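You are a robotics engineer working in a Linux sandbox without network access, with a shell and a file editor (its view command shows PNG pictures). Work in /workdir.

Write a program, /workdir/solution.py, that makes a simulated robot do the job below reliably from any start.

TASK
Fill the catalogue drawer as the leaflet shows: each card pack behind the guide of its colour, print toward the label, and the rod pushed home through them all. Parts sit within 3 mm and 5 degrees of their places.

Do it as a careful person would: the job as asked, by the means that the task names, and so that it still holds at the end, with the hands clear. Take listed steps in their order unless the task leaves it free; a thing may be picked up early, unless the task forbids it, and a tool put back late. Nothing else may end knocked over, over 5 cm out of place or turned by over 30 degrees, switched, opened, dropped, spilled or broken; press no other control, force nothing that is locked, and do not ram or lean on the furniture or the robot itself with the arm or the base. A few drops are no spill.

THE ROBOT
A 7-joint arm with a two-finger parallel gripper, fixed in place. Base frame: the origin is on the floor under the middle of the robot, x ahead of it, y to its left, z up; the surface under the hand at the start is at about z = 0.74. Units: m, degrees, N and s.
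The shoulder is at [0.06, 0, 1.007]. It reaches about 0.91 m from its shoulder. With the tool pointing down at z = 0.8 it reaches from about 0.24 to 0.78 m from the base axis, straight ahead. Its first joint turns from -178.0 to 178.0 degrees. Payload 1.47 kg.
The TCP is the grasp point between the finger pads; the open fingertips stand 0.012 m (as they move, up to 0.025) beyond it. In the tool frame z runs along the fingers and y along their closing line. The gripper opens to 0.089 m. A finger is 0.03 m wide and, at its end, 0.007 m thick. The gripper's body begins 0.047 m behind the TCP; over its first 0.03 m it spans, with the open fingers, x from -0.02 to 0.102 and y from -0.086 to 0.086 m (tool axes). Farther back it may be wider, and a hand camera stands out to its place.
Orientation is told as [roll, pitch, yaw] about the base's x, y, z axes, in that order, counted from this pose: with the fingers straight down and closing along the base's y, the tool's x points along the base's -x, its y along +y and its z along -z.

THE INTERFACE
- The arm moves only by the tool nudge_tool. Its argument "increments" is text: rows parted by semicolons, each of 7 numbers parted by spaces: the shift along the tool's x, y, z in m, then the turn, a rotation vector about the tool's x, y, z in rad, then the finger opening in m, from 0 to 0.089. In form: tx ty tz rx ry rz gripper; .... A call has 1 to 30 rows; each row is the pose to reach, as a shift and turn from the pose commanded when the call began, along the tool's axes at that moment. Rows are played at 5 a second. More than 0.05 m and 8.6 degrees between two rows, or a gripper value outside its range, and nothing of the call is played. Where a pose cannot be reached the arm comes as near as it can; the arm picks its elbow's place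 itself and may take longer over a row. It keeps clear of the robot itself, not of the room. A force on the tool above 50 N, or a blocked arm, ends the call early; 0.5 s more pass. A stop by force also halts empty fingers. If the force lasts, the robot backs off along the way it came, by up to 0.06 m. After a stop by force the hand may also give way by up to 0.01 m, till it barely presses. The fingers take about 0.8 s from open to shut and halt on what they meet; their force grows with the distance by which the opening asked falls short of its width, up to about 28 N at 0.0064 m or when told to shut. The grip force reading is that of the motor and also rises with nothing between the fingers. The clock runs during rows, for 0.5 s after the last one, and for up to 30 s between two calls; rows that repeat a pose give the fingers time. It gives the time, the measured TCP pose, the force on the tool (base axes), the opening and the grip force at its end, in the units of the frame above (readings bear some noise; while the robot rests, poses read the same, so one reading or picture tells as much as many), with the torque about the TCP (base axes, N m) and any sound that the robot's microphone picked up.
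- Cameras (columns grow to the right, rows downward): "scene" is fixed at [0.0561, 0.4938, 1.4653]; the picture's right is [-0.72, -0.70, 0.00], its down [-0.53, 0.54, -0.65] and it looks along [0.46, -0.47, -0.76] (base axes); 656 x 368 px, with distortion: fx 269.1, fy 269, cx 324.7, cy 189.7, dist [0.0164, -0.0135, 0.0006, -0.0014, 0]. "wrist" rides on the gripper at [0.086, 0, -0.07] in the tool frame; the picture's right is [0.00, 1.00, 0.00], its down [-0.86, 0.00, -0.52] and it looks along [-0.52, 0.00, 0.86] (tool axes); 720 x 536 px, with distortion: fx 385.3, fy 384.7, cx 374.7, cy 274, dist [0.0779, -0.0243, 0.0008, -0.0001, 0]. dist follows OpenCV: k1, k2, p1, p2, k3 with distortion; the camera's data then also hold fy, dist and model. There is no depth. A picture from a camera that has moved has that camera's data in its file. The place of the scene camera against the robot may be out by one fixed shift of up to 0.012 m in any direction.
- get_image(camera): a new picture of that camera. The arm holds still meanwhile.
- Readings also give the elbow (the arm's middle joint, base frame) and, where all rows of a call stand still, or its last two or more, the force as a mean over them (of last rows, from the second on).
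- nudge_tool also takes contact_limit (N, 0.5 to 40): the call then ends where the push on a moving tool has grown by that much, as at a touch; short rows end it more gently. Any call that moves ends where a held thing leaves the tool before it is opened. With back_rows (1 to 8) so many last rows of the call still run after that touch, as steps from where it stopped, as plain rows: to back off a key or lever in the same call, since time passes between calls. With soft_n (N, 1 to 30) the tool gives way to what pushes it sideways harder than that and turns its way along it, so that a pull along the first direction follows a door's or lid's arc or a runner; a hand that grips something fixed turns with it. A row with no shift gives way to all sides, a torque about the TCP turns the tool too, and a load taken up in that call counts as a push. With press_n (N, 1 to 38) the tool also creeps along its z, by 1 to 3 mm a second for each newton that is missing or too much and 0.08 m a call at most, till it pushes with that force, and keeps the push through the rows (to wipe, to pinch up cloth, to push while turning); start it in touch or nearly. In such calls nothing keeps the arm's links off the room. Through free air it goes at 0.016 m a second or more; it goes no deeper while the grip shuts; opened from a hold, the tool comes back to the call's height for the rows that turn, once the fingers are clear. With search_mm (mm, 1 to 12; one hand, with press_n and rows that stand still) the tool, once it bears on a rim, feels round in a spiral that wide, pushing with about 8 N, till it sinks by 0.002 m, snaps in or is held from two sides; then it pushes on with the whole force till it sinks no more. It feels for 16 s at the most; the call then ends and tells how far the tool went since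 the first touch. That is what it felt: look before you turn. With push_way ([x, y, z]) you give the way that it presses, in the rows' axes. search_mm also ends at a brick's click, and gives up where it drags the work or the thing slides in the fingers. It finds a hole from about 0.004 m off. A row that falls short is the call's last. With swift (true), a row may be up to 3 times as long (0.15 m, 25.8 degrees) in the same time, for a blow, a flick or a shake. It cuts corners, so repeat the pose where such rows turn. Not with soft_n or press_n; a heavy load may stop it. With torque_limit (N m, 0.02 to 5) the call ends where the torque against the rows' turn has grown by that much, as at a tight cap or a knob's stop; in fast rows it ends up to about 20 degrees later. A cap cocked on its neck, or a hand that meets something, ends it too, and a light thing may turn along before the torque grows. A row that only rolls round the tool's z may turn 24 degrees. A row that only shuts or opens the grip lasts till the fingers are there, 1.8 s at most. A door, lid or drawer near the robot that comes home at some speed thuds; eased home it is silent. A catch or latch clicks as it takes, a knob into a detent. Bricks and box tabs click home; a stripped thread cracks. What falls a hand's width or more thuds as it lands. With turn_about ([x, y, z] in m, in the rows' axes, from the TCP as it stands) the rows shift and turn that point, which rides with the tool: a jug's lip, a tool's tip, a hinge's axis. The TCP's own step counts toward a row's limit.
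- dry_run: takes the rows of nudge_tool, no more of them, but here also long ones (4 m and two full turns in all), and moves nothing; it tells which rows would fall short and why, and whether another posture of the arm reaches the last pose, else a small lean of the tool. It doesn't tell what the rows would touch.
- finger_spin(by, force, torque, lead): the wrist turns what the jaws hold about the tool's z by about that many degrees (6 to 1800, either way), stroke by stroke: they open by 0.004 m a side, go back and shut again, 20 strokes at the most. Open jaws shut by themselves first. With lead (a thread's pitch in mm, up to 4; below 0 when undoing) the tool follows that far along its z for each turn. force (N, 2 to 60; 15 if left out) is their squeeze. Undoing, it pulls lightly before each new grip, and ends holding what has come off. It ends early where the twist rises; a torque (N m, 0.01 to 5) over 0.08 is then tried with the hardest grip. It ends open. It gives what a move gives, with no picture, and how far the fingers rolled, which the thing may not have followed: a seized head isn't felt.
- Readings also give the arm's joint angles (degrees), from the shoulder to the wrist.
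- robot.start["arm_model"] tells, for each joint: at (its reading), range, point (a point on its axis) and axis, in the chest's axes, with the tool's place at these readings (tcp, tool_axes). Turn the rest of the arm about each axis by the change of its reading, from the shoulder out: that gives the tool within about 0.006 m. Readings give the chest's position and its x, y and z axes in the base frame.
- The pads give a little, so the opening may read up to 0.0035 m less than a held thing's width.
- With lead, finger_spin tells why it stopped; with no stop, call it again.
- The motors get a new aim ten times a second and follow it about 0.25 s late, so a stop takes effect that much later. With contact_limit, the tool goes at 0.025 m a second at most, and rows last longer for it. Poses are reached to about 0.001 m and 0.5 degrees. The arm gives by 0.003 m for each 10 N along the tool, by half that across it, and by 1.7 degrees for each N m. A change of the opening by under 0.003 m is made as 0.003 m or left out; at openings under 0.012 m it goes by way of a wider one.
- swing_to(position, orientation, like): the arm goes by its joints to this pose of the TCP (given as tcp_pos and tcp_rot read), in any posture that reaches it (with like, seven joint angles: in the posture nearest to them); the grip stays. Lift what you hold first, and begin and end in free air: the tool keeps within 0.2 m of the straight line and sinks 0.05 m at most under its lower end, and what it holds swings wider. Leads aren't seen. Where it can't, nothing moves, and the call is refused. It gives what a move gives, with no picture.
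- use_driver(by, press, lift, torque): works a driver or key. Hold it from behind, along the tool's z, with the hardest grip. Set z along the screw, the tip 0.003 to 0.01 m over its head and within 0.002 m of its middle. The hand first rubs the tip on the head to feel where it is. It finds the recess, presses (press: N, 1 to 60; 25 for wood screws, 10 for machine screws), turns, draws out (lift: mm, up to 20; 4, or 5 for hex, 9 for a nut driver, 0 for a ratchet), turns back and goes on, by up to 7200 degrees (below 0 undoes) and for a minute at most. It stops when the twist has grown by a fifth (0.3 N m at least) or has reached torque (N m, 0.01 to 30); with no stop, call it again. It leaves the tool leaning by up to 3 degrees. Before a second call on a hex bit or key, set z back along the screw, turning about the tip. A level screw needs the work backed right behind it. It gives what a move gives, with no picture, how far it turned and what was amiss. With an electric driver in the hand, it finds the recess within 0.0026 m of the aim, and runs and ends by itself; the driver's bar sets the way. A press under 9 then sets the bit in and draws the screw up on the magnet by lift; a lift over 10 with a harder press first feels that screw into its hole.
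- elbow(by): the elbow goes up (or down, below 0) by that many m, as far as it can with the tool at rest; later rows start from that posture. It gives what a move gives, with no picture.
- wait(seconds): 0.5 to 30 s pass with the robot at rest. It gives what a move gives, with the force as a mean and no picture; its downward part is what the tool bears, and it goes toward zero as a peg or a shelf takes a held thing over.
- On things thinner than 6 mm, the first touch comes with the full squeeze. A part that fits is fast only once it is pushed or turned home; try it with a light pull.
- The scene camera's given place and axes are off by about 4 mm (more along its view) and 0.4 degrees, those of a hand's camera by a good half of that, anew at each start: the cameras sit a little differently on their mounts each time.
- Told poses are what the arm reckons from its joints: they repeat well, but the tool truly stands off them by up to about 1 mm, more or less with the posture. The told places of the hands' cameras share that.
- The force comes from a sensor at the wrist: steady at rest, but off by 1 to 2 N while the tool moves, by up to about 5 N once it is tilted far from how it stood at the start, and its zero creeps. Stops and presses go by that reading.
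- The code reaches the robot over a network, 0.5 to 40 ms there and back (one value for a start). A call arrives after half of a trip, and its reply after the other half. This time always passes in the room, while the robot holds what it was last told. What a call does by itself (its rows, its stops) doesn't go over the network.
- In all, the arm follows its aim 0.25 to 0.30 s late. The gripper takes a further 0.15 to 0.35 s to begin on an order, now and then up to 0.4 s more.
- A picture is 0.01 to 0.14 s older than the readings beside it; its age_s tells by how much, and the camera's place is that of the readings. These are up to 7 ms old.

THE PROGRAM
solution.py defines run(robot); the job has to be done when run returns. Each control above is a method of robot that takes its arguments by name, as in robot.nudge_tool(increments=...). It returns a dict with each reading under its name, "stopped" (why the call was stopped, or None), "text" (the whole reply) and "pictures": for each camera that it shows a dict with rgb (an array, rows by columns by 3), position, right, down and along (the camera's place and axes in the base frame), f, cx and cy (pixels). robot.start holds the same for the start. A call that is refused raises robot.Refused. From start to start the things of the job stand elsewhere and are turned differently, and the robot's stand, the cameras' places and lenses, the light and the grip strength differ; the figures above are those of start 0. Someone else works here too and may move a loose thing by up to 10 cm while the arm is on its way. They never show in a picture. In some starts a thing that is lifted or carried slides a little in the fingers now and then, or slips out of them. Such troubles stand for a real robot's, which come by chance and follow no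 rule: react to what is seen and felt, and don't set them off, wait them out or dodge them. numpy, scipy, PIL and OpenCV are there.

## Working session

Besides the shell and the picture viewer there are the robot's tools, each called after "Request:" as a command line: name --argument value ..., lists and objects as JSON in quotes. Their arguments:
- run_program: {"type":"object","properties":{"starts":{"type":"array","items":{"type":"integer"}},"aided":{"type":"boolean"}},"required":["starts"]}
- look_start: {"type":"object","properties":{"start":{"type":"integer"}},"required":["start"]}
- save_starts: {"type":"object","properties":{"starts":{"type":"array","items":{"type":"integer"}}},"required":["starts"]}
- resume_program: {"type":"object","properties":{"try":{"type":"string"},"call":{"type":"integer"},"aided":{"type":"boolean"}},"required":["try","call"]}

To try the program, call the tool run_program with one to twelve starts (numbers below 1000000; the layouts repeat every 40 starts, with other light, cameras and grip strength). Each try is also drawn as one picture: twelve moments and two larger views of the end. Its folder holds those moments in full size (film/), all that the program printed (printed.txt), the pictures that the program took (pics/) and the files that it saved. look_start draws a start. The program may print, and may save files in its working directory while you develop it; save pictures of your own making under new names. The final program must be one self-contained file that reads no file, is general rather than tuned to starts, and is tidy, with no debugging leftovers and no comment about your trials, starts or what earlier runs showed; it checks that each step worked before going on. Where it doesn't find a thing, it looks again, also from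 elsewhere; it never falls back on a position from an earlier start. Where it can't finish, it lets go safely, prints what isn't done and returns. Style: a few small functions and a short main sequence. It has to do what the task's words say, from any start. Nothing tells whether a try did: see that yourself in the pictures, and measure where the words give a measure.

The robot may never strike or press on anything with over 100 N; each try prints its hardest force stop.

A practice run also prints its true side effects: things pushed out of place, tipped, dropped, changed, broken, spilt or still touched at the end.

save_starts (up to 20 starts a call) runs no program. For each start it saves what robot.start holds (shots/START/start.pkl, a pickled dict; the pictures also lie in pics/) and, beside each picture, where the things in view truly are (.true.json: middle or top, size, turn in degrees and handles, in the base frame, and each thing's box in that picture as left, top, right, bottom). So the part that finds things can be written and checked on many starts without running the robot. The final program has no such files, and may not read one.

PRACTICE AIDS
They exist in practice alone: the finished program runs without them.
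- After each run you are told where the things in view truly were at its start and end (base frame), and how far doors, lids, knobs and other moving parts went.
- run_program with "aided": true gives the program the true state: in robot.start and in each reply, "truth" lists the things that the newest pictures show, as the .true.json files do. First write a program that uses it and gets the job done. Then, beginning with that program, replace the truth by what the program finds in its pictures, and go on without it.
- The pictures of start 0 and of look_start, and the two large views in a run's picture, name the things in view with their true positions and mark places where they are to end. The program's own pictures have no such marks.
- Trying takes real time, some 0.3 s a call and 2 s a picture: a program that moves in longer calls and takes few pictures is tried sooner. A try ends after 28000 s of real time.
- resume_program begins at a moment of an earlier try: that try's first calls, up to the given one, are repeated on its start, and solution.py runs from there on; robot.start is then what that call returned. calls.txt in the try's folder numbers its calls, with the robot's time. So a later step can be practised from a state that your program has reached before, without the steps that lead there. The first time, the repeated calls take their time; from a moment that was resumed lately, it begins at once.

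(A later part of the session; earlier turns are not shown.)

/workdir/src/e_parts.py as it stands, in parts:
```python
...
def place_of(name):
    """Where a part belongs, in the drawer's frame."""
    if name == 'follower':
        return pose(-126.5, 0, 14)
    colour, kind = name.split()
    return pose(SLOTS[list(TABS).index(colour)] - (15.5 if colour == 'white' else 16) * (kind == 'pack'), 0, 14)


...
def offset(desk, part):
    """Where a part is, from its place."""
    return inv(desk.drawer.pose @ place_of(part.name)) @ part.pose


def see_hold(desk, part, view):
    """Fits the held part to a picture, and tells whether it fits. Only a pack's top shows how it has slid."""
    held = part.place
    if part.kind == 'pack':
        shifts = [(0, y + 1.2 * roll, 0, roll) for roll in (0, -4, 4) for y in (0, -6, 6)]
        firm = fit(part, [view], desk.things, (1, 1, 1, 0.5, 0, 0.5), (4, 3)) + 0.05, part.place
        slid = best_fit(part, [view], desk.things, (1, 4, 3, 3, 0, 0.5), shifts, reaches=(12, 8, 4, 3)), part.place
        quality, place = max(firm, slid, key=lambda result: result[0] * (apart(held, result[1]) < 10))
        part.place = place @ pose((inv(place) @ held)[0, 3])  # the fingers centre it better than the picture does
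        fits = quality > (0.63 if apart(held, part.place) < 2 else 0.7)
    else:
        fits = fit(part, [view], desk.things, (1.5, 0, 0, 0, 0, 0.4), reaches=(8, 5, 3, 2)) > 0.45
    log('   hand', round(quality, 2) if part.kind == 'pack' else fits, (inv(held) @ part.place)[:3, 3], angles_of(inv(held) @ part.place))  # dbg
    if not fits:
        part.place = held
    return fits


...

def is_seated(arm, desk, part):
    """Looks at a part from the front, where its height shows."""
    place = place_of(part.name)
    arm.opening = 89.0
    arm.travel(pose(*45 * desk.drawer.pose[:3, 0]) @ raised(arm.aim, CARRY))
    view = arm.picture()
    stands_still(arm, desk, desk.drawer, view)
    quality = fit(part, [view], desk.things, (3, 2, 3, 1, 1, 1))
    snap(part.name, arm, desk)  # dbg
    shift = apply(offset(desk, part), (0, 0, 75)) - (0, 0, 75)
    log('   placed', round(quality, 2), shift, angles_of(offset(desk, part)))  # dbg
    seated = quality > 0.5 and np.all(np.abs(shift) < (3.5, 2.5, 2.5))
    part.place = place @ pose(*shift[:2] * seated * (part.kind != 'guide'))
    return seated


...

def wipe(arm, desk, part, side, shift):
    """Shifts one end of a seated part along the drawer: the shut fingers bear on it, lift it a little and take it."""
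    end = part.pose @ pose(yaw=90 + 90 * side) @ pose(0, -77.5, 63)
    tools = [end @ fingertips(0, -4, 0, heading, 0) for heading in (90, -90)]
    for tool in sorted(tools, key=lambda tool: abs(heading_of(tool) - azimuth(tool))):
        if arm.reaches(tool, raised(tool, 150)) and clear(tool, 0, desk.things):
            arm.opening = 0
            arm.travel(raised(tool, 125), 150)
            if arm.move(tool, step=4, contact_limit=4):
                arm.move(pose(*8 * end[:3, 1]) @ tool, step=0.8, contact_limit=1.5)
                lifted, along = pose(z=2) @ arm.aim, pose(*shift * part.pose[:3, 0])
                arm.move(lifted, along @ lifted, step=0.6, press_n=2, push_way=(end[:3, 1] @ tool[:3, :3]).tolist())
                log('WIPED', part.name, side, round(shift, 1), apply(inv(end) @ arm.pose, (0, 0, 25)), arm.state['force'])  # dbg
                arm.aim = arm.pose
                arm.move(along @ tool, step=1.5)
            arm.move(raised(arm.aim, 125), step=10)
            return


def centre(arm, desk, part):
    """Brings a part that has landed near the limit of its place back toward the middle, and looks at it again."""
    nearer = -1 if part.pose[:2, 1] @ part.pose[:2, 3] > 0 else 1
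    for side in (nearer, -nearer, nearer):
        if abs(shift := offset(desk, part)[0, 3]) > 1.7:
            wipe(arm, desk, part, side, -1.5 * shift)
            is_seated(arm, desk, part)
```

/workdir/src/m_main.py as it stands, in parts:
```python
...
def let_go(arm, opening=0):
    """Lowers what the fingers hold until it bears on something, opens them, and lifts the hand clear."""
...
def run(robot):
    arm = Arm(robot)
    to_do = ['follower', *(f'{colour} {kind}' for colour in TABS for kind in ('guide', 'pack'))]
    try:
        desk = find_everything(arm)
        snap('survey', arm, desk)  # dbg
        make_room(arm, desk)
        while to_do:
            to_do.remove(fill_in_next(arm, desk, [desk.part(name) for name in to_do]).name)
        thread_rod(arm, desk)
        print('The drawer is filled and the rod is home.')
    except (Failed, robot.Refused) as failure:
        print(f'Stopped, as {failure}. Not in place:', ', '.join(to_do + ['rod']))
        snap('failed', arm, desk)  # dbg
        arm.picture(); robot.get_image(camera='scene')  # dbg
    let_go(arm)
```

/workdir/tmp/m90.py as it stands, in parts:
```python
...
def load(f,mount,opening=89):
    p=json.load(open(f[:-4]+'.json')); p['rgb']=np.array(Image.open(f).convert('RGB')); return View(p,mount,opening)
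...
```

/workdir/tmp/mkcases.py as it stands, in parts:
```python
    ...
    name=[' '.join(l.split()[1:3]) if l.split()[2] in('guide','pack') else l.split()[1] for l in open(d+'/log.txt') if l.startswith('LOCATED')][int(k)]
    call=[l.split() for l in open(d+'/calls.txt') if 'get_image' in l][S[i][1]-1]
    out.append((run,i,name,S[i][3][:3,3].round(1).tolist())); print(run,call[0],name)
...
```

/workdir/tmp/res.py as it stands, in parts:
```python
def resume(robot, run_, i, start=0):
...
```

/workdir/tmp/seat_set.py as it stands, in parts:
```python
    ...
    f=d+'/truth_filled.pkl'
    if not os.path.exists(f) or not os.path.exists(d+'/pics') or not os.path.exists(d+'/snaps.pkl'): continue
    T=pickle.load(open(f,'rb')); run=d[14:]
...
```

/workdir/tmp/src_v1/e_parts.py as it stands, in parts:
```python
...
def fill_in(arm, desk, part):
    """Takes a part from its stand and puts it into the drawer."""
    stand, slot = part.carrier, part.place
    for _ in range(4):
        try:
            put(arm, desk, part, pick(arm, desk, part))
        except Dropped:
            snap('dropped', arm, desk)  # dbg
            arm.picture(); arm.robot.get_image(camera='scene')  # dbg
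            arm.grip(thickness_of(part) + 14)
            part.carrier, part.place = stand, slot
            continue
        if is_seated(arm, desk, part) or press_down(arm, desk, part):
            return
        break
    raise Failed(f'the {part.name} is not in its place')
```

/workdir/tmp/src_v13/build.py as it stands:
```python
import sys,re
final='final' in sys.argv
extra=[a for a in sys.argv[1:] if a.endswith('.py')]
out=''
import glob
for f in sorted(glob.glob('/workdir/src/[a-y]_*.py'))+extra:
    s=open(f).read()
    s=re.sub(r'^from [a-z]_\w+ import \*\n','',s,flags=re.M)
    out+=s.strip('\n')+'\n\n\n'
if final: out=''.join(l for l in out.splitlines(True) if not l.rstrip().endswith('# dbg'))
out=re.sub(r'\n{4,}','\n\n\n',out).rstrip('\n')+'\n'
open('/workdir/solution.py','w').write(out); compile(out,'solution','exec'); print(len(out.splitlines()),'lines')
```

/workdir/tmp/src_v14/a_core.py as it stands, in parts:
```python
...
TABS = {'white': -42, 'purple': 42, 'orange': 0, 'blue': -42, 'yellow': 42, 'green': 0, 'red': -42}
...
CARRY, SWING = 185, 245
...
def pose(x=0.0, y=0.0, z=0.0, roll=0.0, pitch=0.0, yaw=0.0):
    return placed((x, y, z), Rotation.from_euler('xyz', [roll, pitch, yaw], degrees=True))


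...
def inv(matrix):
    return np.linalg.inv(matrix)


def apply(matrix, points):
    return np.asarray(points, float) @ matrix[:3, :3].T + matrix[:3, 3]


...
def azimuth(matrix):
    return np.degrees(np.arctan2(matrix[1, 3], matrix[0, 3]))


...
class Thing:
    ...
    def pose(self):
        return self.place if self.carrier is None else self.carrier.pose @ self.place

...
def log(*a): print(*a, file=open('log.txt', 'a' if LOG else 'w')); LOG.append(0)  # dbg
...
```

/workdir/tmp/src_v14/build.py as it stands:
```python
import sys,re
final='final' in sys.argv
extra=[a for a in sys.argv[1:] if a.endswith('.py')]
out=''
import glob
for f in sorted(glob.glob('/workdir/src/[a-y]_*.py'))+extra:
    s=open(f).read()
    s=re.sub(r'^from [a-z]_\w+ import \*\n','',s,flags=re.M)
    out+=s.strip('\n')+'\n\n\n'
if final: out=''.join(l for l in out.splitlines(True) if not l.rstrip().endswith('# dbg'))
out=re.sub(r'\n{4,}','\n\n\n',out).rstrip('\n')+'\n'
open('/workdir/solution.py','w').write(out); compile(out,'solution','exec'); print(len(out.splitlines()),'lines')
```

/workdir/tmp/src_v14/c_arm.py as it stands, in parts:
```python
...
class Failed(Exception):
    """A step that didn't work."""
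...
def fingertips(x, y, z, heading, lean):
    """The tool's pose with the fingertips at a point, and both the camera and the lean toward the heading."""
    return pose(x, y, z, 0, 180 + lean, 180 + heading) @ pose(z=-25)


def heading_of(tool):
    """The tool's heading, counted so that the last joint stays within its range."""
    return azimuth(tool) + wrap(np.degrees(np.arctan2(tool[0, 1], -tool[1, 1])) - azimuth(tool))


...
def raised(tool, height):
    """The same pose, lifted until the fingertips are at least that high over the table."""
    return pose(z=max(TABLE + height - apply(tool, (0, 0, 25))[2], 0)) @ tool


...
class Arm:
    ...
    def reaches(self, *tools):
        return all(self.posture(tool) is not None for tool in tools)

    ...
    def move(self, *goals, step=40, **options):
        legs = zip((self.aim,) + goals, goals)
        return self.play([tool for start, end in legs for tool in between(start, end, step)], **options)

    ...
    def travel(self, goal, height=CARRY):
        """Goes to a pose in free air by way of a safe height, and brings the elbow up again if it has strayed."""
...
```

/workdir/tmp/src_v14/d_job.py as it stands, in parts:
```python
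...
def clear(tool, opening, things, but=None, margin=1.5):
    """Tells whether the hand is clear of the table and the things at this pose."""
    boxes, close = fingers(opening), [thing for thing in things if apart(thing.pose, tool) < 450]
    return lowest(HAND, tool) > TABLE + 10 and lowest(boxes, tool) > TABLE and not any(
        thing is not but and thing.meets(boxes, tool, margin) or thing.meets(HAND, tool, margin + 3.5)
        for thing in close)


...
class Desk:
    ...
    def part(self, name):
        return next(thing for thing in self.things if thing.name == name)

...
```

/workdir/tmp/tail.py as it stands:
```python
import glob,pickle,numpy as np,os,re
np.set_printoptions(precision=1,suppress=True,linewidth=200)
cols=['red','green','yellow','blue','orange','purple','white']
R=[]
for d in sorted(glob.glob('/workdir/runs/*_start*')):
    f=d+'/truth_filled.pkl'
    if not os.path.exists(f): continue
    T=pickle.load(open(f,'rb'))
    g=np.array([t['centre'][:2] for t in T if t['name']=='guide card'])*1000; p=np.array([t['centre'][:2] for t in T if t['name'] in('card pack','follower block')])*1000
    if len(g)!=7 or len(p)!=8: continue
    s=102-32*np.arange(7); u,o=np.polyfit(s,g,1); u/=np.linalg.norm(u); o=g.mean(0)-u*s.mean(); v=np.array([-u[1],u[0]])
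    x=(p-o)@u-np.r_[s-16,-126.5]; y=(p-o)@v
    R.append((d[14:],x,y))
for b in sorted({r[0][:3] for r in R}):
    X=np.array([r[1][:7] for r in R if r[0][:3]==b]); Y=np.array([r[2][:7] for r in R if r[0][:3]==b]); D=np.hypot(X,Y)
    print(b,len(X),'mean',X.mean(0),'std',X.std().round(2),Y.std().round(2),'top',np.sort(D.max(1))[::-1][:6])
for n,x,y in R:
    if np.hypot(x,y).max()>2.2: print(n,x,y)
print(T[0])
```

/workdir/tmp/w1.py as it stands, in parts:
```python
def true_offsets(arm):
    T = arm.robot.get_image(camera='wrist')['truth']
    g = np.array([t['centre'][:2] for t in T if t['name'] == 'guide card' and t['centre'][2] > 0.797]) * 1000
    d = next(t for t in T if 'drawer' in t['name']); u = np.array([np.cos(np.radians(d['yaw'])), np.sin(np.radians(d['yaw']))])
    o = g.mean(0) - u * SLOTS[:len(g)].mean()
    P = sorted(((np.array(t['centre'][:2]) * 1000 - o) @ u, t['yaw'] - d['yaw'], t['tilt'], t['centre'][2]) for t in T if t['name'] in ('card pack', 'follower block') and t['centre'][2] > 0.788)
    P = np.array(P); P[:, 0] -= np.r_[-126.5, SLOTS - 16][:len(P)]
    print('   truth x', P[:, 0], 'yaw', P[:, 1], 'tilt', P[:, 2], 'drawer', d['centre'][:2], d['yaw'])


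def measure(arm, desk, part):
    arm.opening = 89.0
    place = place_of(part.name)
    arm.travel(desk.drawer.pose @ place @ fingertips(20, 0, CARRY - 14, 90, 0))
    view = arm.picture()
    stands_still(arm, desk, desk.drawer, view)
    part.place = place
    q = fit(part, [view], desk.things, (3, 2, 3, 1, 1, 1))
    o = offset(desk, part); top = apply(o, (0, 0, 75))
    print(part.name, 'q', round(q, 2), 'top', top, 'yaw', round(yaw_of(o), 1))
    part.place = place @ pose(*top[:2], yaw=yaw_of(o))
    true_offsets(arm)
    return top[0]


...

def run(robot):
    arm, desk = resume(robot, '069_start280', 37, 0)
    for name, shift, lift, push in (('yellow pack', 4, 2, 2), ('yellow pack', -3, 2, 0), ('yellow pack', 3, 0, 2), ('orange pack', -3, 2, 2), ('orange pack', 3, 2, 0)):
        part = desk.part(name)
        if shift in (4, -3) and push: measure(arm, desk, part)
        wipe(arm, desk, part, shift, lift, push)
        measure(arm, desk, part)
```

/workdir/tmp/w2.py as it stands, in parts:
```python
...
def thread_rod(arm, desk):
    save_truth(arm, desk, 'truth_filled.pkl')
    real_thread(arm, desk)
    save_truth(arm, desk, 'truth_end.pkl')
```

Request:
run_program --starts '[338,323,349,2461]' --aided true

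```text
start 338: the program ran to its end; ended at 11682 s after 5307 calls; force stops 0; side effects: none; picture: runs/092_start338/film.png
truly, at the start (base frame, m): catalogue drawer middle [0.624, -0.064, 0.787], turned 79.0 degrees; guide card middle [0.564, -0.443, 0.793], turned -81.0 degrees; card pack middle [0.686, 0.267, 0.783], turned -98.0 degrees; guide card middle [0.58, -0.55, 0.793], turned -81.0 degrees; card pack middle [0.425, 0.323, 0.783], turned -91.0 degrees; guide card middle [0.548, -0.336, 0.793], turned -81.0 degrees; card pack middle [0.422, 0.155, 0.783], turned -91.0 degrees; guide card middle [0.569, -0.479, 0.793], turned -81.0 degrees; card pack middle [0.678, 0.211, 0.783], turned -98.0 degrees; guide card middle [0.553, -0.372, 0.793], turned -81.0 degrees; card pack middle [0.423, 0.211, 0.783], turned -91.0 degrees; guide card middle [0.574, -0.514, 0.793], turned -81.0 degrees; card pack middle [0.694, 0.322, 0.783], turned -98.0 degrees; guide card middle [0.558, -0.408, 0.793], turned -81.0 degrees; card pack middle [0.424, 0.267, 0.783], turned -91.0 degrees; follower block middle [0.67, 0.156, 0.785], turned -98.0 degrees
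truly, at the end (base frame, m): catalogue drawer middle [0.615, -0.061, 0.787], turned 102.0 degrees; guide card middle [0.531, -0.416, 0.793], turned -103.0 degrees; card pack middle [0.686, 0.267, 0.783], turned -98.0 degrees; guide card middle [0.507, -0.52, 0.793], turned -103.0 degrees; card pack middle [0.425, 0.323, 0.783], turned -91.0 degrees; guide card middle [0.555, -0.311, 0.793], turned -103.0 degrees; card pack middle [0.422, 0.155, 0.783], turned -91.0 degrees; guide card middle [0.614, -0.056, 0.801], turned 102.0 degrees; card pack middle [0.616, -0.071, 0.791], turned 102.0 degrees; guide card middle [0.62, -0.087, 0.801], turned 102.0 degrees; card pack middle [0.624, -0.102, 0.791], turned 103.0 degrees; guide card middle [0.628, 0.001, 0.787], turned -168.0 degrees; card pack middle [0.629, -0.129, 0.791], turned 103.0 degrees; guide card middle [0.634, -0.15, 0.801], turned 102.0 degrees; card pack middle [0.589, 0.054, 0.871], turned 103.0 degrees; follower block middle [0.642, -0.179, 0.793], turned 102.0 degrees
Stopped, as the white pack cannot be taken as it lies. Not in place: white pack, purple guide, yellow guide, yellow pack, green guide, green pack, red guide, red pack, rod

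start 323: the program ran to its end; ended at 1177 s after 620 calls; force stops 0; side effects: none; picture: runs/092_start323/film.png
truly, at the start (base frame, m): catalogue drawer middle [0.63, -0.039, 0.787], turned -75.0 degrees; guide card middle [0.561, -0.371, 0.793], turned -118.0 degrees; card pack middle [0.678, 0.31, 0.783], turned -108.0 degrees; guide card middle [0.511, -0.467, 0.793], turned -118.0 degrees; card pack middle [0.421, 0.357, 0.783], turned -90.0 degrees; guide card middle [0.612, -0.276, 0.793], turned -118.0 degrees; card pack middle [0.421, 0.189, 0.783], turned -90.0 degrees; guide card middle [0.544, -0.403, 0.793], turned -118.0 degrees; card pack middle [0.66, 0.257, 0.783], turned -108.0 degrees; guide card middle [0.595, -0.308, 0.793], turned -118.0 degrees; card pack middle [0.421, 0.245, 0.783], turned -90.0 degrees; guide card middle [0.528, -0.435, 0.793], turned -118.0 degrees; card pack middle [0.695, 0.364, 0.783], turned -108.0 degrees; guide card middle [0.578, -0.339, 0.793], turned -118.0 degrees; card pack middle [0.421, 0.301, 0.783], turned -90.0 degrees; follower block middle [0.643, 0.204, 0.785], turned -108.0 degrees
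truly, at the end (base frame, m): catalogue drawer middle [0.63, -0.039, 0.787], turned -69.0 degrees; guide card middle [0.561, -0.371, 0.793], turned -118.0 degrees; card pack middle [0.678, 0.31, 0.783], turned -108.0 degrees; guide card middle [0.511, -0.467, 0.793], turned -118.0 degrees; card pack middle [0.421, 0.357, 0.783], turned -90.0 degrees; guide card middle [0.674, -0.138, 0.838], turned -69.0 degrees; card pack middle [0.421, 0.189, 0.783], turned -90.0 degrees; guide card middle [0.544, -0.403, 0.793], turned -118.0 degrees; card pack middle [0.66, 0.257, 0.783], turned -108.0 degrees; guide card middle [0.594, -0.309, 0.793], turned -118.0 degrees; card pack middle [0.421, 0.245, 0.783], turned -90.0 degrees; guide card middle [0.528, -0.435, 0.793], turned -118.0 degrees; card pack middle [0.695, 0.364, 0.783], turned -108.0 degrees; guide card middle [0.598, 0.045, 0.801], turned -69.0 degrees; card pack middle [0.651, -0.094, 0.766], turned 133.0 degrees; follower block middle [0.588, 0.076, 0.793], turned -69.0 degrees
Stopped, as the yellow guide has fallen and was not found again. Not in place: white pack, purple guide, purple pack, orange guide, orange pack, blue guide, blue pack, yellow guide, yellow pack, green guide, green pack, red guide, red pack, rod

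start 349: the program ran to its end; ended at 1298 s after 703 calls; force stops 0; side effects: none; picture: runs/092_start349/film.png
truly, at the start (base frame, m): catalogue drawer middle [0.478, 0.0, 0.787], turned 91.0 degrees; guide card middle [0.464, -0.34, 0.793], turned -92.0 degrees; card pack middle [0.565, 0.335, 0.783], turned -101.0 degrees; guide card middle [0.461, -0.448, 0.793], turned -92.0 degrees; card pack middle [0.345, 0.42, 0.783], turned -89.0 degrees; guide card middle [0.467, -0.232, 0.793], turned -92.0 degrees; card pack middle [0.348, 0.252, 0.783], turned -89.0 degrees; guide card middle [0.463, -0.376, 0.793], turned -92.0 degrees; card pack middle [0.554, 0.281, 0.783], turned -101.0 degrees; guide card middle [0.466, -0.268, 0.793], turned -92.0 degrees; card pack middle [0.347, 0.308, 0.783], turned -89.0 degrees; guide card middle [0.462, -0.412, 0.793], turned -92.0 degrees; card pack middle [0.576, 0.39, 0.783], turned -101.0 degrees; guide card middle [0.465, -0.304, 0.793], turned -92.0 degrees; card pack middle [0.346, 0.364, 0.783], turned -89.0 degrees; follower block middle [0.543, 0.226, 0.785], turned -101.0 degrees
truly, at the end (base frame, m): catalogue drawer middle [0.488, 0.0, 0.787], turned 93.0 degrees; guide card middle [0.482, 0.101, 0.801], turned 93.0 degrees; card pack middle [0.483, 0.085, 0.791], turned 93.0 degrees; guide card middle [0.484, 0.069, 0.801], turned 93.0 degrees; card pack middle [0.486, 0.053, 0.791], turned 93.0 degrees; guide card middle [0.486, 0.037, 0.801], turned 93.0 degrees; card pack middle [0.487, 0.02, 0.791], turned 93.0 degrees; guide card middle [0.488, 0.006, 0.801], turned 93.0 degrees; card pack middle [0.488, -0.011, 0.791], turned 93.0 degrees; guide card middle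 [0.489, -0.027, 0.801], turned 93.0 degrees; card pack middle [0.491, -0.043, 0.791], turned 93.0 degrees; guide card middle [0.491, -0.059, 0.801], turned 93.0 degrees; card pack middle [0.493, -0.075, 0.791], turned 94.0 degrees; guide card middle [0.493, -0.09, 0.801], turned 93.0 degrees; card pack middle [0.495, -0.106, 0.791], turned 94.0 degrees; follower block middle [0.496, -0.125, 0.793], turned 94.0 degrees
The drawer is filled and the rod is home.

start 2461: the program ran to its end; ended at 969 s after 586 calls; force stops 0; side effects: none; picture: runs/092_start2461/film.png
truly, at the start (base frame, m): catalogue drawer middle [0.596, -0.05, 0.787], turned -78.0 degrees; guide card middle [0.563, -0.376, 0.793], turned -69.0 degrees; card pack middle [0.67, 0.314, 0.783], turned -89.0 degrees; guide card middle [0.602, -0.476, 0.793], turned -69.0 degrees; card pack middle [0.459, 0.348, 0.783], turned -92.0 degrees; guide card middle [0.524, -0.275, 0.793], turned -69.0 degrees; card pack middle [0.454, 0.18, 0.783], turned -92.0 degrees; guide card middle [0.576, -0.409, 0.793], turned -69.0 degrees; card pack middle [0.671, 0.258, 0.783], turned -89.0 degrees; guide card middle [0.537, -0.309, 0.793], turned -69.0 degrees; card pack middle [0.455, 0.236, 0.783], turned -92.0 degrees; guide card middle [0.589, -0.443, 0.793], turned -69.0 degrees; card pack middle [0.669, 0.37, 0.783], turned -89.0 degrees; guide card middle [0.55, -0.342, 0.793], turned -69.0 degrees; card pack middle [0.457, 0.292, 0.783], turned -92.0 degrees; follower block middle [0.673, 0.202, 0.785], turned -89.0 degrees
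truly, at the end (base frame, m): catalogue drawer middle [0.595, -0.05, 0.787], turned -74.0 degrees; guide card middle [0.623, -0.147, 0.801], turned -74.0 degrees; card pack middle [0.62, -0.131, 0.791], turned -74.0 degrees; guide card middle [0.615, -0.116, 0.801], turned -74.0 degrees; card pack middle [0.609, -0.1, 0.791], turned -74.0 degrees; guide card middle [0.606, -0.085, 0.801], turned -74.0 degrees; card pack middle [0.602, -0.07, 0.791], turned -74.0 degrees; guide card middle [0.596, -0.055, 0.801], turned -74.0 degrees; card pack middle [0.593, -0.038, 0.791], turned -74.0 degrees; guide card middle [0.588, -0.024, 0.801], turned -74.0 degrees; card pack middle [0.582, -0.008, 0.791], turned -74.0 degrees; guide card middle [0.579, 0.007, 0.801], turned -74.0 degrees; card pack middle [0.574, 0.023, 0.791], turned -74.0 degrees; guide card middle [0.57, 0.038, 0.801], turned -74.0 degrees; card pack middle [0.566, 0.05, 0.791], turned -74.0 degrees; follower block middle [0.561, 0.07, 0.793], turned -74.0 degrees
The drawer is filled and the rod is home.
```

```bash
cd /workdir; cp tmp/final_v2.py solution.py; for s in 323 338; do echo "== $s $(wc -l < runs/092_start$s/log.txt)"; grep -E "SPOIL|WIPED|CENTRE|placed|CAUGHT|down|WAIT|DROPPED|PRESSED|FAILED|grip \[" runs/092_start$s/log.txt | head -34 | cut -c1-120; done
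```

```text
== 323 214
follower grip [ 0.  0. 54.] [180.   0.  90.] t 115.2
   down [ 0.3 -0.3  0.1] [-0.   0.  -0.2] [0.3, 0.6, -0.9]
   placed 0.83 [ 0.  -0.8 -0.3] [ 0.   0.  -0.3]
SPOIL follower 1
WIPED follower 1 3.3 [-3.8  0.5  2.4] [2.1, 1.7, -0.1]
WIPED follower -1 3.3 [3.2 2.2 2.3] [-2.0, -0.3, -0.5]
   placed 0.4 [-1.8 -1.5  0.9] [ 0.1 -0.2 -0.1]
CENTRE
white guide grip [ 0.  0. 39.] [180.   0.  90.] t 176.9
   down [0.1 0.4 0.1] [-0.3 -0.3 -0.1] [0.0, 0.8, -0.4]
   placed 0.96 [ 0.1 -0.4  0.4] [ 0.2 -0.1 -0. ]
white pack grip [ 0.  0. 61.] [180.   0.  90.] t 213.9
   down [ 0.9  0.4 78.2] [0.1 0.2 0. ] [-0.6, 0.5, -0.4]
CAUGHT white pack 78.2
white pack grip [ 0.  0. 61.] [180.   0.  90.] t 264.5
   down [ 1.  -0.  78.3] [0.1 0.1 0. ] [-0.7, 0.4, -0.7]
CAUGHT white pack 78.3
white pack grip [ 0.  0. 61.] [180.   0.  90.] t 327.4
   down [-0.  -0.  78.2] [-0.  -0.1  0. ] [-0.8, 0.5, -0.9]
CAUGHT white pack 78.2
white pack grip [ 0.  0. 61.] [180.   0.  90.] t 387.9
   down [ 1.3  0.6 78.3] [0.1 0.3 0. ] [-0.8, 0.5, -0.9]
CAUGHT white pack 78.3
white pack grip [ 0.  0. 61.] [180.   0.  90.] t 450.7
   down [ 0.3  0.4 78.3] [ 0.   0.  -0.2] [-1.1, 0.5, -1.1]
CAUGHT white pack 78.3
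white pack grip [ 0.  0. 61.] [180.   0.  90.] t 513.9
   down [ 0.1  0.5 78.5] [-0.2 -0.1 -0.2] [-1.2, 0.9, -1.2]
CAUGHT white pack 78.5
white pack grip [ 0.  0. 61.] [180.   0.  90.] t 574.9
   down [-0.6  0.4 78.4] [ 0.1  0.1 -0.1] [-0.4, 0.9, -0.6]
CAUGHT white pack 78.4
white pack grip [ 0.  0. 61.] [180.   0.  90.] t 635.0
   down [ 1.5 -0.3 77.5] [-0.1 -0.1 -0. ] [-1.0, 1.5, -2.7]
== 338 1890
follower grip [ 0.  0. 54.] [180.   0.  90.] t 231.5
   down [-0.2  0.3  0.5] [ 0.1  0.  -0.2] [-0.1, -0.6, -0.6]
   placed 0.82 [0.  0.4 0.3] [-0.   0.1  0.2]
SPOIL follower 1
WIPED follower 1 3.3 [-2.7  1.2  2.3] [-2.9, -1.4, 0.7]
WIPED follower -1 3.3 [3.  2.2 2. ] [0.7, -0.6, 0.4]
   placed 0.23 [0.5 0.7 0. ] [-0.1  0.1  0. ]
CENTRE
white guide grip [ 0.  0. 39.] [180.   0.  90.] t 304.1
   down [ 0.2 -1.1 69.3] [-5.2 -0.1  0. ] [-0.9, -0.4, 0.6]
CAUGHT white guide 69.3
white guide grip [  0. -44.  39.] [180.   0. -90.] t 375.8
   down [ 0.1 -0.3  8.8] [-0.1 -0.1 -0.2] [-1.0, -0.8, 0.8]
   placed 0.22 [-0.4  0.1  0.1] [-0.   0.2  0. ]
PRESSED white guide [10.9 50.5 11. ]
white guide grip [ 0.  0. 39.] [180. -10. -90.] t 458.9
   down [-0.4  0.6 14.9] [-0.3  0.  -0.1] [-1.1, -0.9, 0.5]
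   placed 0.97 [-0.8  0.1  0.9] [-0.1 -0.3  0. ]
white pack grip [ 0.  0. 61.] [180.   0. -90.] t 508.0
   down [ 0.5 -1.  79.3] [-0.3 -0.1  0.1] [-1.6, -0.6, 0.5]
CAUGHT white pack 79.3
white pack grip [ 0.  0. 61.] [180.   0. -90.] t 559.9
   down [ 0.5 -0.2 79.6] [-0.2 -0.1  0.1] [-1.5, -0.6, 0.4]
CAUGHT white pack 79.6
white pack grip [ 0.  0. 61.] [180.   0. -90.] t 623.1
   down [-0.7 -0.1 79.1] [-0.1  0.1  0.1] [-1.5, -1.1, 0.9]
CAUGHT white pack 79.1
white pack grip [ 0.  0. 61.] [180.   0. -90.] t 686.8
   down [ 1.  -0.6 79.4] [-0.2 -0.1 -0.2] [-1.2, -0.4, 1.2]
CAUGHT white pack 79.4
white pack grip [ 0.  0. 61.] [180.   0. -90.] t 751.6
   down [ 0.2 -0.5 79.3] [-0.2 -0.   0. ] [-0.9, -0.4, 1.4]
CAUGHT white pack 79.3
white pack grip [ 0.  0. 61.] [180.   0. -90.] t 813.6
```

```bash
cd /workdir; for s in 349 2461; do echo "== $s"; grep -E "SPOIL|WIPED|CENTRE|placed|CAUGHT|WAIT|DROPPED|PRESSED|FAILED|rod in|pushed" runs/092_start$s/log.txt | python -c "
import sys,re
out=''
for l in sys.stdin:
    n=re.findall(r'-?\d+\.?\d*',l)
    if l.startswith('SPOIL'): out+='\n'+l.strip()+': '
    elif l.startswith('WIPED'): out+='w '
    elif 'placed' in l: out+=f'[q{n[0]} x{n[1]} yaw{n[6]}] '
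    else: out+=l.strip()[:30]+' '
print(out)"; done; python tmp/tail.py | grep ^092
```

```text
== 349
[q0.96 x0. yaw0.] 
SPOIL follower 1: w w [q0.97 x3. yaw0.1] CENTRE w [q0.77 x1.2 yaw0.8] [q0.9 x-0. yaw-0.] CAUGHT white pack 78.9 CAUGHT white pack 78.4 CAUGHT white pack 78.6 [q0.96 x0.3 yaw0.6] 
SPOIL white pack 1: [q0.99 x0.1 yaw0.6] CENTRE [q0.82 x-0. yaw-0.] [q0.99 x-0.7 yaw0.6] 
SPOIL purple pack -1: [q1.0 x-0.8 yaw0.6] CENTRE [q0.87 x0.1 yaw-0.] [q0.95 x-0.6 yaw-0.2] 
SPOIL orange pack -1: [q0.99 x-0.4 yaw-0.3] CENTRE [q0.88 x0.1 yaw0.1] [q0.99 x0.2 yaw0.1] 
SPOIL blue pack -1: [q1.0 x0.4 yaw0.1] CENTRE [q0.89 x0.2 yaw-0.1] [q0.99 x-0.8 yaw-0.1] 
SPOIL yellow pack -1: [q1.0 x-0.6 yaw0.] CENTRE CAUGHT green guide 39.7 [q0.84 x0.4 yaw-0.] [q0.99 x0.2 yaw-0.] 
SPOIL green pack 1: [q1.0 x0.4 yaw-0.] CENTRE CAUGHT red guide 41.8 [q0.86 x0.5 yaw0.2] [q1.0 x1.1 yaw0.2] 
SPOIL red pack 1: [q1.0 x1.3 yaw0.1] CENTRE rod in 149.99185495183357 [-1. pushed 272.4 [-0.6, 0.8, -0.1] 
== 2461
[q0.69 x0.1 yaw-0.2] 
SPOIL follower 1: w w [q0.31 x1.1 yaw0.2] CENTRE [q0.95 x-0. yaw0.2] CAUGHT white pack 78.7 CAUGHT white pack 79.1 CAUGHT white pack 78.9 [q0.96 x2.5 yaw-0.2] 
SPOIL white pack 1: [q0.98 x2.4 yaw-0.2] CENTRE [q0.85 x2.2 yaw-0.] [q0.86 x2.8 yaw-0.4] [q0.0 x2.8 yaw-0.] [q0.82 x-0.1 yaw0.] [q0.95 x-1.1 yaw0.5] 
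SPOIL purple pack -1: [q0.99 x-1.1 yaw0.3] CENTRE [q0.84 x0.1 yaw-0.1] [q0.96 x-0.5 yaw0.] 
SPOIL orange pack -1: [q0.97 x-0.3 yaw-0.1] CENTRE [q0.82 x0.2 yaw0.1] [q0.99 x-0.7 yaw-0.4] 
SPOIL blue pack -1: [q1.0 x-0.4 yaw-0.1] CENTRE [q0.83 x0.2 yaw-0.] [q0.94 x0.5 yaw0.4] 
SPOIL yellow pack -1: [q0.95 x1. yaw0.4] CENTRE [q0.85 x0.2 yaw0.1] [q0.99 x-0.3 yaw-0.3] 
SPOIL green pack 1: [q1.0 x-0.1 yaw-0.1] CENTRE [q0.89 x1.1 yaw0.2] [q0.96 x0.3 yaw-0.3] 
SPOIL red pack 1: [q1.0 x1.1 yaw0.] CENTRE rod in 149.8898490677847 [0.2, pushed 270.4 [0.1, -0.8, 1.2] 
092 2 mean [-0.1 -0.6 -0.5 -0.6 -0.6 -0.6  1.7] std 1.01 0.8 top [3.1 1.3]
092_start2461 [-0.1 -0.9  0.3 -1.  -0.8 -0.8  3.   2.9] [ 1.2 -0.8  0.8  1.  -1.2 -0.3 -0.5  0.3]
092_start349 [-0.2 -0.3 -1.3 -0.3 -0.4 -0.5  0.5  1.9] [ 0.1 -1.1 -0.3  0.5 -0.7 -0.9 -1.2 -1.1]
```

Request:
run_program --starts '[2507]'

```text
start 2507: the program ran to its end; ended at 1084 s after 613 calls; force stops 0; side effects: none; picture: runs/093_start2507/film.png
truly, at the start (base frame, m): catalogue drawer middle [0.532, 0.006, 0.787], turned -85.0 degrees; guide card middle [0.416, -0.317, 0.793], turned -85.0 degrees; card pack middle [0.608, 0.347, 0.783], turned -98.0 degrees; guide card middle [0.425, -0.425, 0.793], turned -85.0 degrees; card pack middle [0.389, 0.42, 0.783], turned -92.0 degrees; guide card middle [0.407, -0.209, 0.793], turned -85.0 degrees; card pack middle [0.384, 0.252, 0.783], turned -92.0 degrees; guide card middle [0.419, -0.353, 0.793], turned -85.0 degrees; card pack middle [0.6, 0.291, 0.783], turned -98.0 degrees; guide card middle [0.41, -0.245, 0.793], turned -85.0 degrees; card pack middle [0.385, 0.308, 0.783], turned -92.0 degrees; guide card middle [0.422, -0.389, 0.793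], turned -85.0 degrees; card pack middle [0.615, 0.402, 0.783], turned -98.0 degrees; guide card middle [0.413, -0.281, 0.793], turned -85.0 degrees; card pack middle [0.387, 0.364, 0.783], turned -92.0 degrees; follower block middle [0.593, 0.236, 0.785], turned -98.0 degrees
truly, at the end (base frame, m): catalogue drawer middle [0.533, 0.006, 0.787], turned -85.0 degrees; guide card middle [0.542, -0.095, 0.801], turned -85.0 degrees; card pack middle [0.54, -0.078, 0.791], turned -85.0 degrees; guide card middle [0.54, -0.064, 0.801], turned -85.0 degrees; card pack middle [0.537, -0.046, 0.791], turned -85.0 degrees; guide card middle [0.537, -0.031, 0.801], turned -85.0 degrees; card pack middle [0.534, -0.014, 0.791], turned -85.0 degrees; guide card middle [0.534, 0.0, 0.801], turned -85.0 degrees; card pack middle [0.533, 0.018, 0.791], turned -85.0 degrees; guide card middle [0.531, 0.033, 0.801], turned -85.0 degrees; card pack middle [0.528, 0.049, 0.791], turned -85.0 degrees; guide card middle [0.528, 0.065, 0.801], turned -85.0 degrees; card pack middle [0.526, 0.08, 0.791], turned -84.0 degrees; guide card middle [0.525, 0.097, 0.801], turned -85.0 degrees; card pack middle [0.523, 0.112, 0.791], turned -84.0 degrees; follower block middle [0.522, 0.132, 0.793], turned -85.0 degrees
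The drawer is filled and the rod is home.
```

```bash
cd /workdir; python - <<'E'
p='/workdir/src/e_parts.py'; s=open(p).read()
s=s[:s.index("def wipe(")]+'''def wipe(arm, desk, pack, side, shift):
    """Shifts one end of a seated pack along the drawer: the shut fingers bear on it, lift it a little and take it.

    Returns False if the hand has no way to that end."""
    end, along = pack.pose @ pose(yaw=90 + 90 * side) @ pose(0, -77.5, 63), pose(*shift * pack.pose[:3, 0])
    tool = min((end @ fingertips(0, -4, 0, heading, 0) for heading in (90, -90)),
               key=lambda tool: abs(heading_of(tool) - azimuth(tool)))
    around = [thing for thing in desk.things if thing.carrier is not desk.drawer]
    if not arm.reaches(tool, raised(tool, 150)) or not clear(tool, 0, around):
        return False
    arm.opening = 0
    arm.travel(raised(tool, 125), 150)
    if arm.move(tool, step=4, contact_limit=4):
        arm.move(pose(*8 * end[:3, 1]) @ tool, step=0.8, contact_limit=1.5)
        lifted = pose(z=2) @ arm.aim
        arm.move(lifted, along @ lifted, step=0.6, press_n=2, push_way=(end[:3, 1] @ tool[:3, :3]).tolist())
        log('WIPED', pack.name, side, round(shift, 1), apply(inv(end) @ arm.pose, (0, 0, 25)), arm.state['force'])  # dbg
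        arm.aim = arm.pose
        arm.move(along @ tool, step=1.5)
    arm.move(raised(arm.aim, 125), step=10)
    arm.travel(pose(*80 * end[:3, 1]) @ raised(tool, 150), 150)
    return True


def centre(arm, desk, pack):
    """Brings a pack that has landed close to a guide back toward the middle of its place, and looks at it again."""
    nearer = -1 if pack.pose[:2, 1] @ pack.pose[:2, 3] > 0 else 1
    for side in (nearer, -nearer):
        shift = offset(desk, pack)[0, 3]
        if abs(shift) > 1.7 and wipe(arm, desk, pack, side, -1.5 * shift):
            is_seated(arm, desk, pack)
'''
s=s.replace("""    arm.travel(pose(*80 * end[:3, 1]) @ raised(tool, 150), 150)
""","")
open(p,'w').write(s)
p='/workdir/src/m_main.py'; s=open(p).read()
s=s.replace("""            centre(arm, desk, part)
            return True
""","""            if part.kind == 'pack':
                centre(arm, desk, part)
            return True
        if part.misses > 9:
            raise Failed(f'the {part.name} does not go into its place')
""")
open(p,'w').write(s)
import glob,re,collections,pickle
for d in sorted(glob.glob('/workdir/runs/0[6-8]*/log.txt')):
    c=collections.Counter(re.findall(r'CAUGHT (\w+ \w+)',open(d).read()))
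    if c and max(c.values())>3: print(d,c.most_common(1),open(d.replace('log','printed')).read()[-60:].strip())
for d in sorted(glob.glob('/workdir/runs/088*')):
    S=pickle.load(open(d+'/snaps.pkl','rb')); L=[l for l in open(d+'/calls.txt') if 'get_image' in l]
    i=max(i for i,s in enumerate(S) if s[0]=='red pack'); P=S[i][6][0][2]
    import numpy as np
    print(d[14:],i,L[S[i][1]-1].split()[0],P[:2,3].round(),np.degrees(np.arctan2(P[1,0],P[0,0])).round())
E
```

```text
088_start1441 48 436 [652. -34.] -86.0
088_start1502 46 410 [602. -52.] -102.0
088_start1545 46 416 [ 536. -123.] -86.0
088_start1588 53 541 [607.  -8.] -77.0
088_start1631 46 421 [542.  -2.] -94.0
088_start1674 53 578 [516. -89.] -95.0
088_start1717 45 459 [521. 305.] -38.0
088_start1760 46 429 [498. -47.] -79.0
088_start1803 52 504 [635. -16.] -73.0
088_start1846 46 425 [450.  27.] -75.0
088_start1889 46 414 [603.  35.] -100.0
088_start270 48 449 [595. -61.] -82.0
```

```bash
cd /workdir; python - <<'E'
p='/workdir/src/e_parts.py'; s=open(p).read()
s=s.replace('''def is_seated(arm, desk, part):
    """Looks at a part from the front, where its height shows."""
    place = place_of(part.name)
    arm.opening = 89.0
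    arm.travel(pose(*45 * desk.drawer.pose[:3, 0]) @ raised(arm.aim, CARRY))
''','''def is_seated(arm, desk, part, viewpoint=None):
    """Looks at a part from the front, where its height shows."""
    place = place_of(part.name)
    arm.opening = 89.0
    arm.travel(pose(*45 * desk.drawer.pose[:3, 0]) @ raised(arm.aim, CARRY) if viewpoint is None else viewpoint)
''')
s=s.replace("    nearer = -1 if pack.pose[:2, 1] @ pack.pose[:2, 3] > 0 else 1\n","    viewpoint, nearer = arm.aim, -1 if pack.pose[:2, 1] @ pack.pose[:2, 3] > 0 else 1\n")
s=s.replace("            is_seated(arm, desk, pack)\n","            is_seated(arm, desk, pack, viewpoint)\n")
open(p,'w').write(s)
E
python - <<'E'
s=open('/workdir/tmp/w1.py').read()
s=s[:s.index('def measure')].replace("camera='wrist'","camera='scene'")+'''def run(robot):
    import pickle
    for run_, i in (('088_start1441', 48), ('088_start1846', 46)):
        if np.linalg.norm(pickle.load(open(f'/workdir/runs/{run_}/snaps.pkl', 'rb'))[i][3][:3, 3] - 1000 * np.array(robot.start['tcp_pos'])) < 3: break
    arm, desk = resume(robot, run_, i, int(run_[9:]) % 40)
    for colour, s in zip(TABS, (-1, 1, -1, -1, 1, -1, -1) if i == 48 else (1, -1, 1, 1, -1, -1, 1)):
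        pack = desk.part(colour + ' pack')
        x = offset(desk, pack)[0, 3]
        done = [wipe(arm, desk, pack, side, s * 3.3 - x) for side in (1, -1)]
        is_seated(arm, desk, pack, pack.pose @ fingertips(45, 0, CARRY - 14, 90, 0))
        before = offset(desk, pack)[0, 3]
        centre(arm, desk, pack)
        print(colour, done, round(x, 1), 'spoiled', round(before, 1), 'centred', round(offset(desk, pack)[0, 3], 1))
    true_offsets(arm)
    thread_rod(arm, desk)
    true_offsets(arm)
    let_go(arm)
'''
open('/workdir/tmp/w3.py','w').write(s)
E
cd src; python build.py ../tmp/res.py ../tmp/w3.py
```

```text
1910 lines
```

Request:
resume_program --try "088_start1441" --call 436 --aided true

```text
start 1441: the program ran to its end; ended at 1071 s after 185 calls; force stops 0; side effects: none; picture: runs/094_start1441/film.png
truly, at the start (base frame, m): catalogue drawer middle [0.652, -0.034, 0.787], turned -88.0 degrees; guide card middle [0.546, -0.384, 0.793], turned -98.0 degrees; card pack middle [0.67, 0.307, 0.783], turned -92.0 degrees; guide card middle [0.531, -0.491, 0.793], turned -98.0 degrees; card pack middle [0.441, 0.343, 0.783], turned -92.0 degrees; guide card middle [0.561, -0.277, 0.793], turned -98.0 degrees; card pack middle [0.435, 0.176, 0.783], turned -92.0 degrees; guide card middle [0.541, -0.419, 0.793], turned -98.0 degrees; card pack middle [0.667, 0.251, 0.783], turned -92.0 degrees; guide card middle [0.556, -0.312, 0.793], turned -98.0 degrees; card pack middle [0.437, 0.232, 0.783], turned -92.0 degrees; guide card middle [0.536, -0.455, 0.793], turned -98.0 degrees; card pack middle [0.672, 0.363, 0.783], turned -92.0 degrees; guide card middle [0.551, -0.348, 0.793], turned -98.0 degrees; card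 pack middle [0.439, 0.288, 0.783], turned -92.0 degrees; follower block middle [0.665, 0.195, 0.785], turned -92.0 degrees
truly, at the end (base frame, m): catalogue drawer middle [0.652, -0.034, 0.787], turned -86.0 degrees; guide card middle [0.66, -0.135, 0.801], turned -86.0 degrees; card pack middle [0.659, -0.116, 0.791], turned -86.0 degrees; guide card middle [0.657, -0.103, 0.801], turned -86.0 degrees; card pack middle [0.657, -0.084, 0.791], turned -86.0 degrees; guide card middle [0.655, -0.071, 0.801], turned -86.0 degrees; card pack middle [0.653, -0.056, 0.791], turned -85.0 degrees; guide card middle [0.653, -0.04, 0.801], turned -86.0 degrees; card pack middle [0.652, -0.021, 0.791], turned -85.0 degrees; guide card middle [0.65, -0.008, 0.801], turned -86.0 degrees; card pack middle [0.65, 0.011, 0.791], turned -85.0 degrees; guide card middle [0.648, 0.024, 0.801], turned -86.0 degrees; card pack middle [0.648, 0.037, 0.791], turned -86.0 degrees; guide card middle [0.646, 0.056, 0.801], turned -86.0 degrees; card pack middle [0.645, 0.072, 0.791], turned -84.0 degrees; follower block middle [0.643, 0.093, 0.793], turned -86.0 degrees
resumed red pack [0.  0.1 0. ]
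white [True, True] -0.3 spoiled -2.5 centred -0.7
purple [True, True] -0.1 spoiled 0.0 centred 0.0
orange [True, True] 0.8 spoiled 0.0 centred 0.0
blue [True, True] 0.8 spoiled 0.0 centred 0.0
yellow [True, True] 0.2 spoiled 2.5 centred 1.3
green [True, True] 0.1 spoiled 0.0 centred 0.0
red [True, True] 0.1 spoiled 0.0 centred 0.0
   truth x [-0.4  0.2  3.3 -2.6 -2.6  0.3 -3.4 -3.3] yaw [0. 2. 0. 1. 1. 1. 0. 0.] tilt [0. 0. 0. 0. 0. 0. 0. 0.] drawer [0.652, -0.034] -86.0
   truth x [-45.1 -44.5 -41.4 -47.3 -47.2 -44.3 -48.  -48. ] yaw [0. 2. 0. 1. 1. 1. 0. 0.] tilt [0. 0. 0. 0. 0. 0. 0. 0.] drawer [0.652, -0.034] -86.0
```

```bash
cd /workdir; grep -E "WIPED|placed|rod in|rod on|pushed|AGAIN" runs/094_start1441/log.txt | cut -c1-100
```

```text
WIPED white pack 1 -3.0 [2.8 1.2 3.6] [2.7, 0.3, -0.4]
WIPED white pack -1 -3.0 [-2.4  1.   1.5] [-3.2, -1.2, -0.1]
   placed 0.93 [-2.5  0.9 -0.2] [-0.2 -0.3 -0.2]
WIPED white pack -1 3.8 [ 3.5 -0.1  1.6] [-2.0, 0.0, -1.4]
   placed 0.95 [-0.7  0.2 -0.2] [0.1 0.1 1.2]
WIPED purple pack 1 3.4 [-3.3  1.3  3.2] [2.1, 1.0, -1.4]
WIPED purple pack -1 3.4 [3.2 1.3 1.6] [-1.4, 0.1, -0.6]
   placed 0.39 [-0.  -0.2 -1. ] [0.2 0.  0.2]
WIPED orange pack 1 -4.1 [4.3 0.3 2.3] [3.4, 0.0, -1.2]
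WIPED orange pack -1 -4.1 [-4.8  1.6  2.6] [-0.5, 0.1, -1.1]
   placed 0.41 [ 2.6  0.8 -0.4] [-0.4  0.3  0. ]
WIPED blue pack 1 -4.1 [4.1 1.2 1.6] [1.3, 0.0, -1.4]
WIPED blue pack -1 -4.1 [-4.8  0.5  2.3] [-0.9, -0.1, -1.0]
   placed 0.37 [ 1.5  0.9 -0.3] [-0.2  0.1  0. ]
WIPED yellow pack 1 3.1 [-2.9  1.2  3. ] [3.5, 0.8, -0.8]
WIPED yellow pack -1 3.1 [2.8 1.2 2. ] [-1.5, 0.0, 0.0]
   placed 0.95 [ 2.5  0.9 -0.9] [-0.3  0.2 -0.3]
WIPED yellow pack -1 -3.8 [-3.5  0.1  1.6] [-0.8, -0.6, -0.7]
   placed 1.0 [ 2.3  0.9 -0.6] [-0.2 -0.1 -0.7]
WIPED yellow pack 1 -3.4 [2.9 2.2 3.4] [2.5, -0.3, -0.8]
   placed 0.88 [1.3 0.7 1.8] [-0.  -0.1  0.7]
WIPED green pack 1 -3.4 [2.8 0.8 2. ] [3.6, -0.6, -1.4]
WIPED green pack -1 -3.4 [-3.2  1.4  2.4] [-3.2, -0.6, -0.2]
   placed 0.37 [ 0.8  0.8 -0.5] [-0.3  0.1 -0.1]
WIPED red pack 1 -3.4 [3.5 1.9 2.7] [3.1, 0.4, -1.6]
WIPED red pack -1 -3.4 [-3.3  0.3  2.5] [-3.4, -0.3, -0.4]
   placed 0.38 [ 0.3  0.9 -0.1] [-0.1  0.1  0.1]
   rod in 149.60089453185284 [-1.7, -0.2, -3.3] [-0.11, -0.18, 0.02]
   rod on [-1.9, 0.7, -2.1] [-0.17, -0.22, -0.02]
   pushed 273.5 [-1.6, -2.4, -0.8]
```

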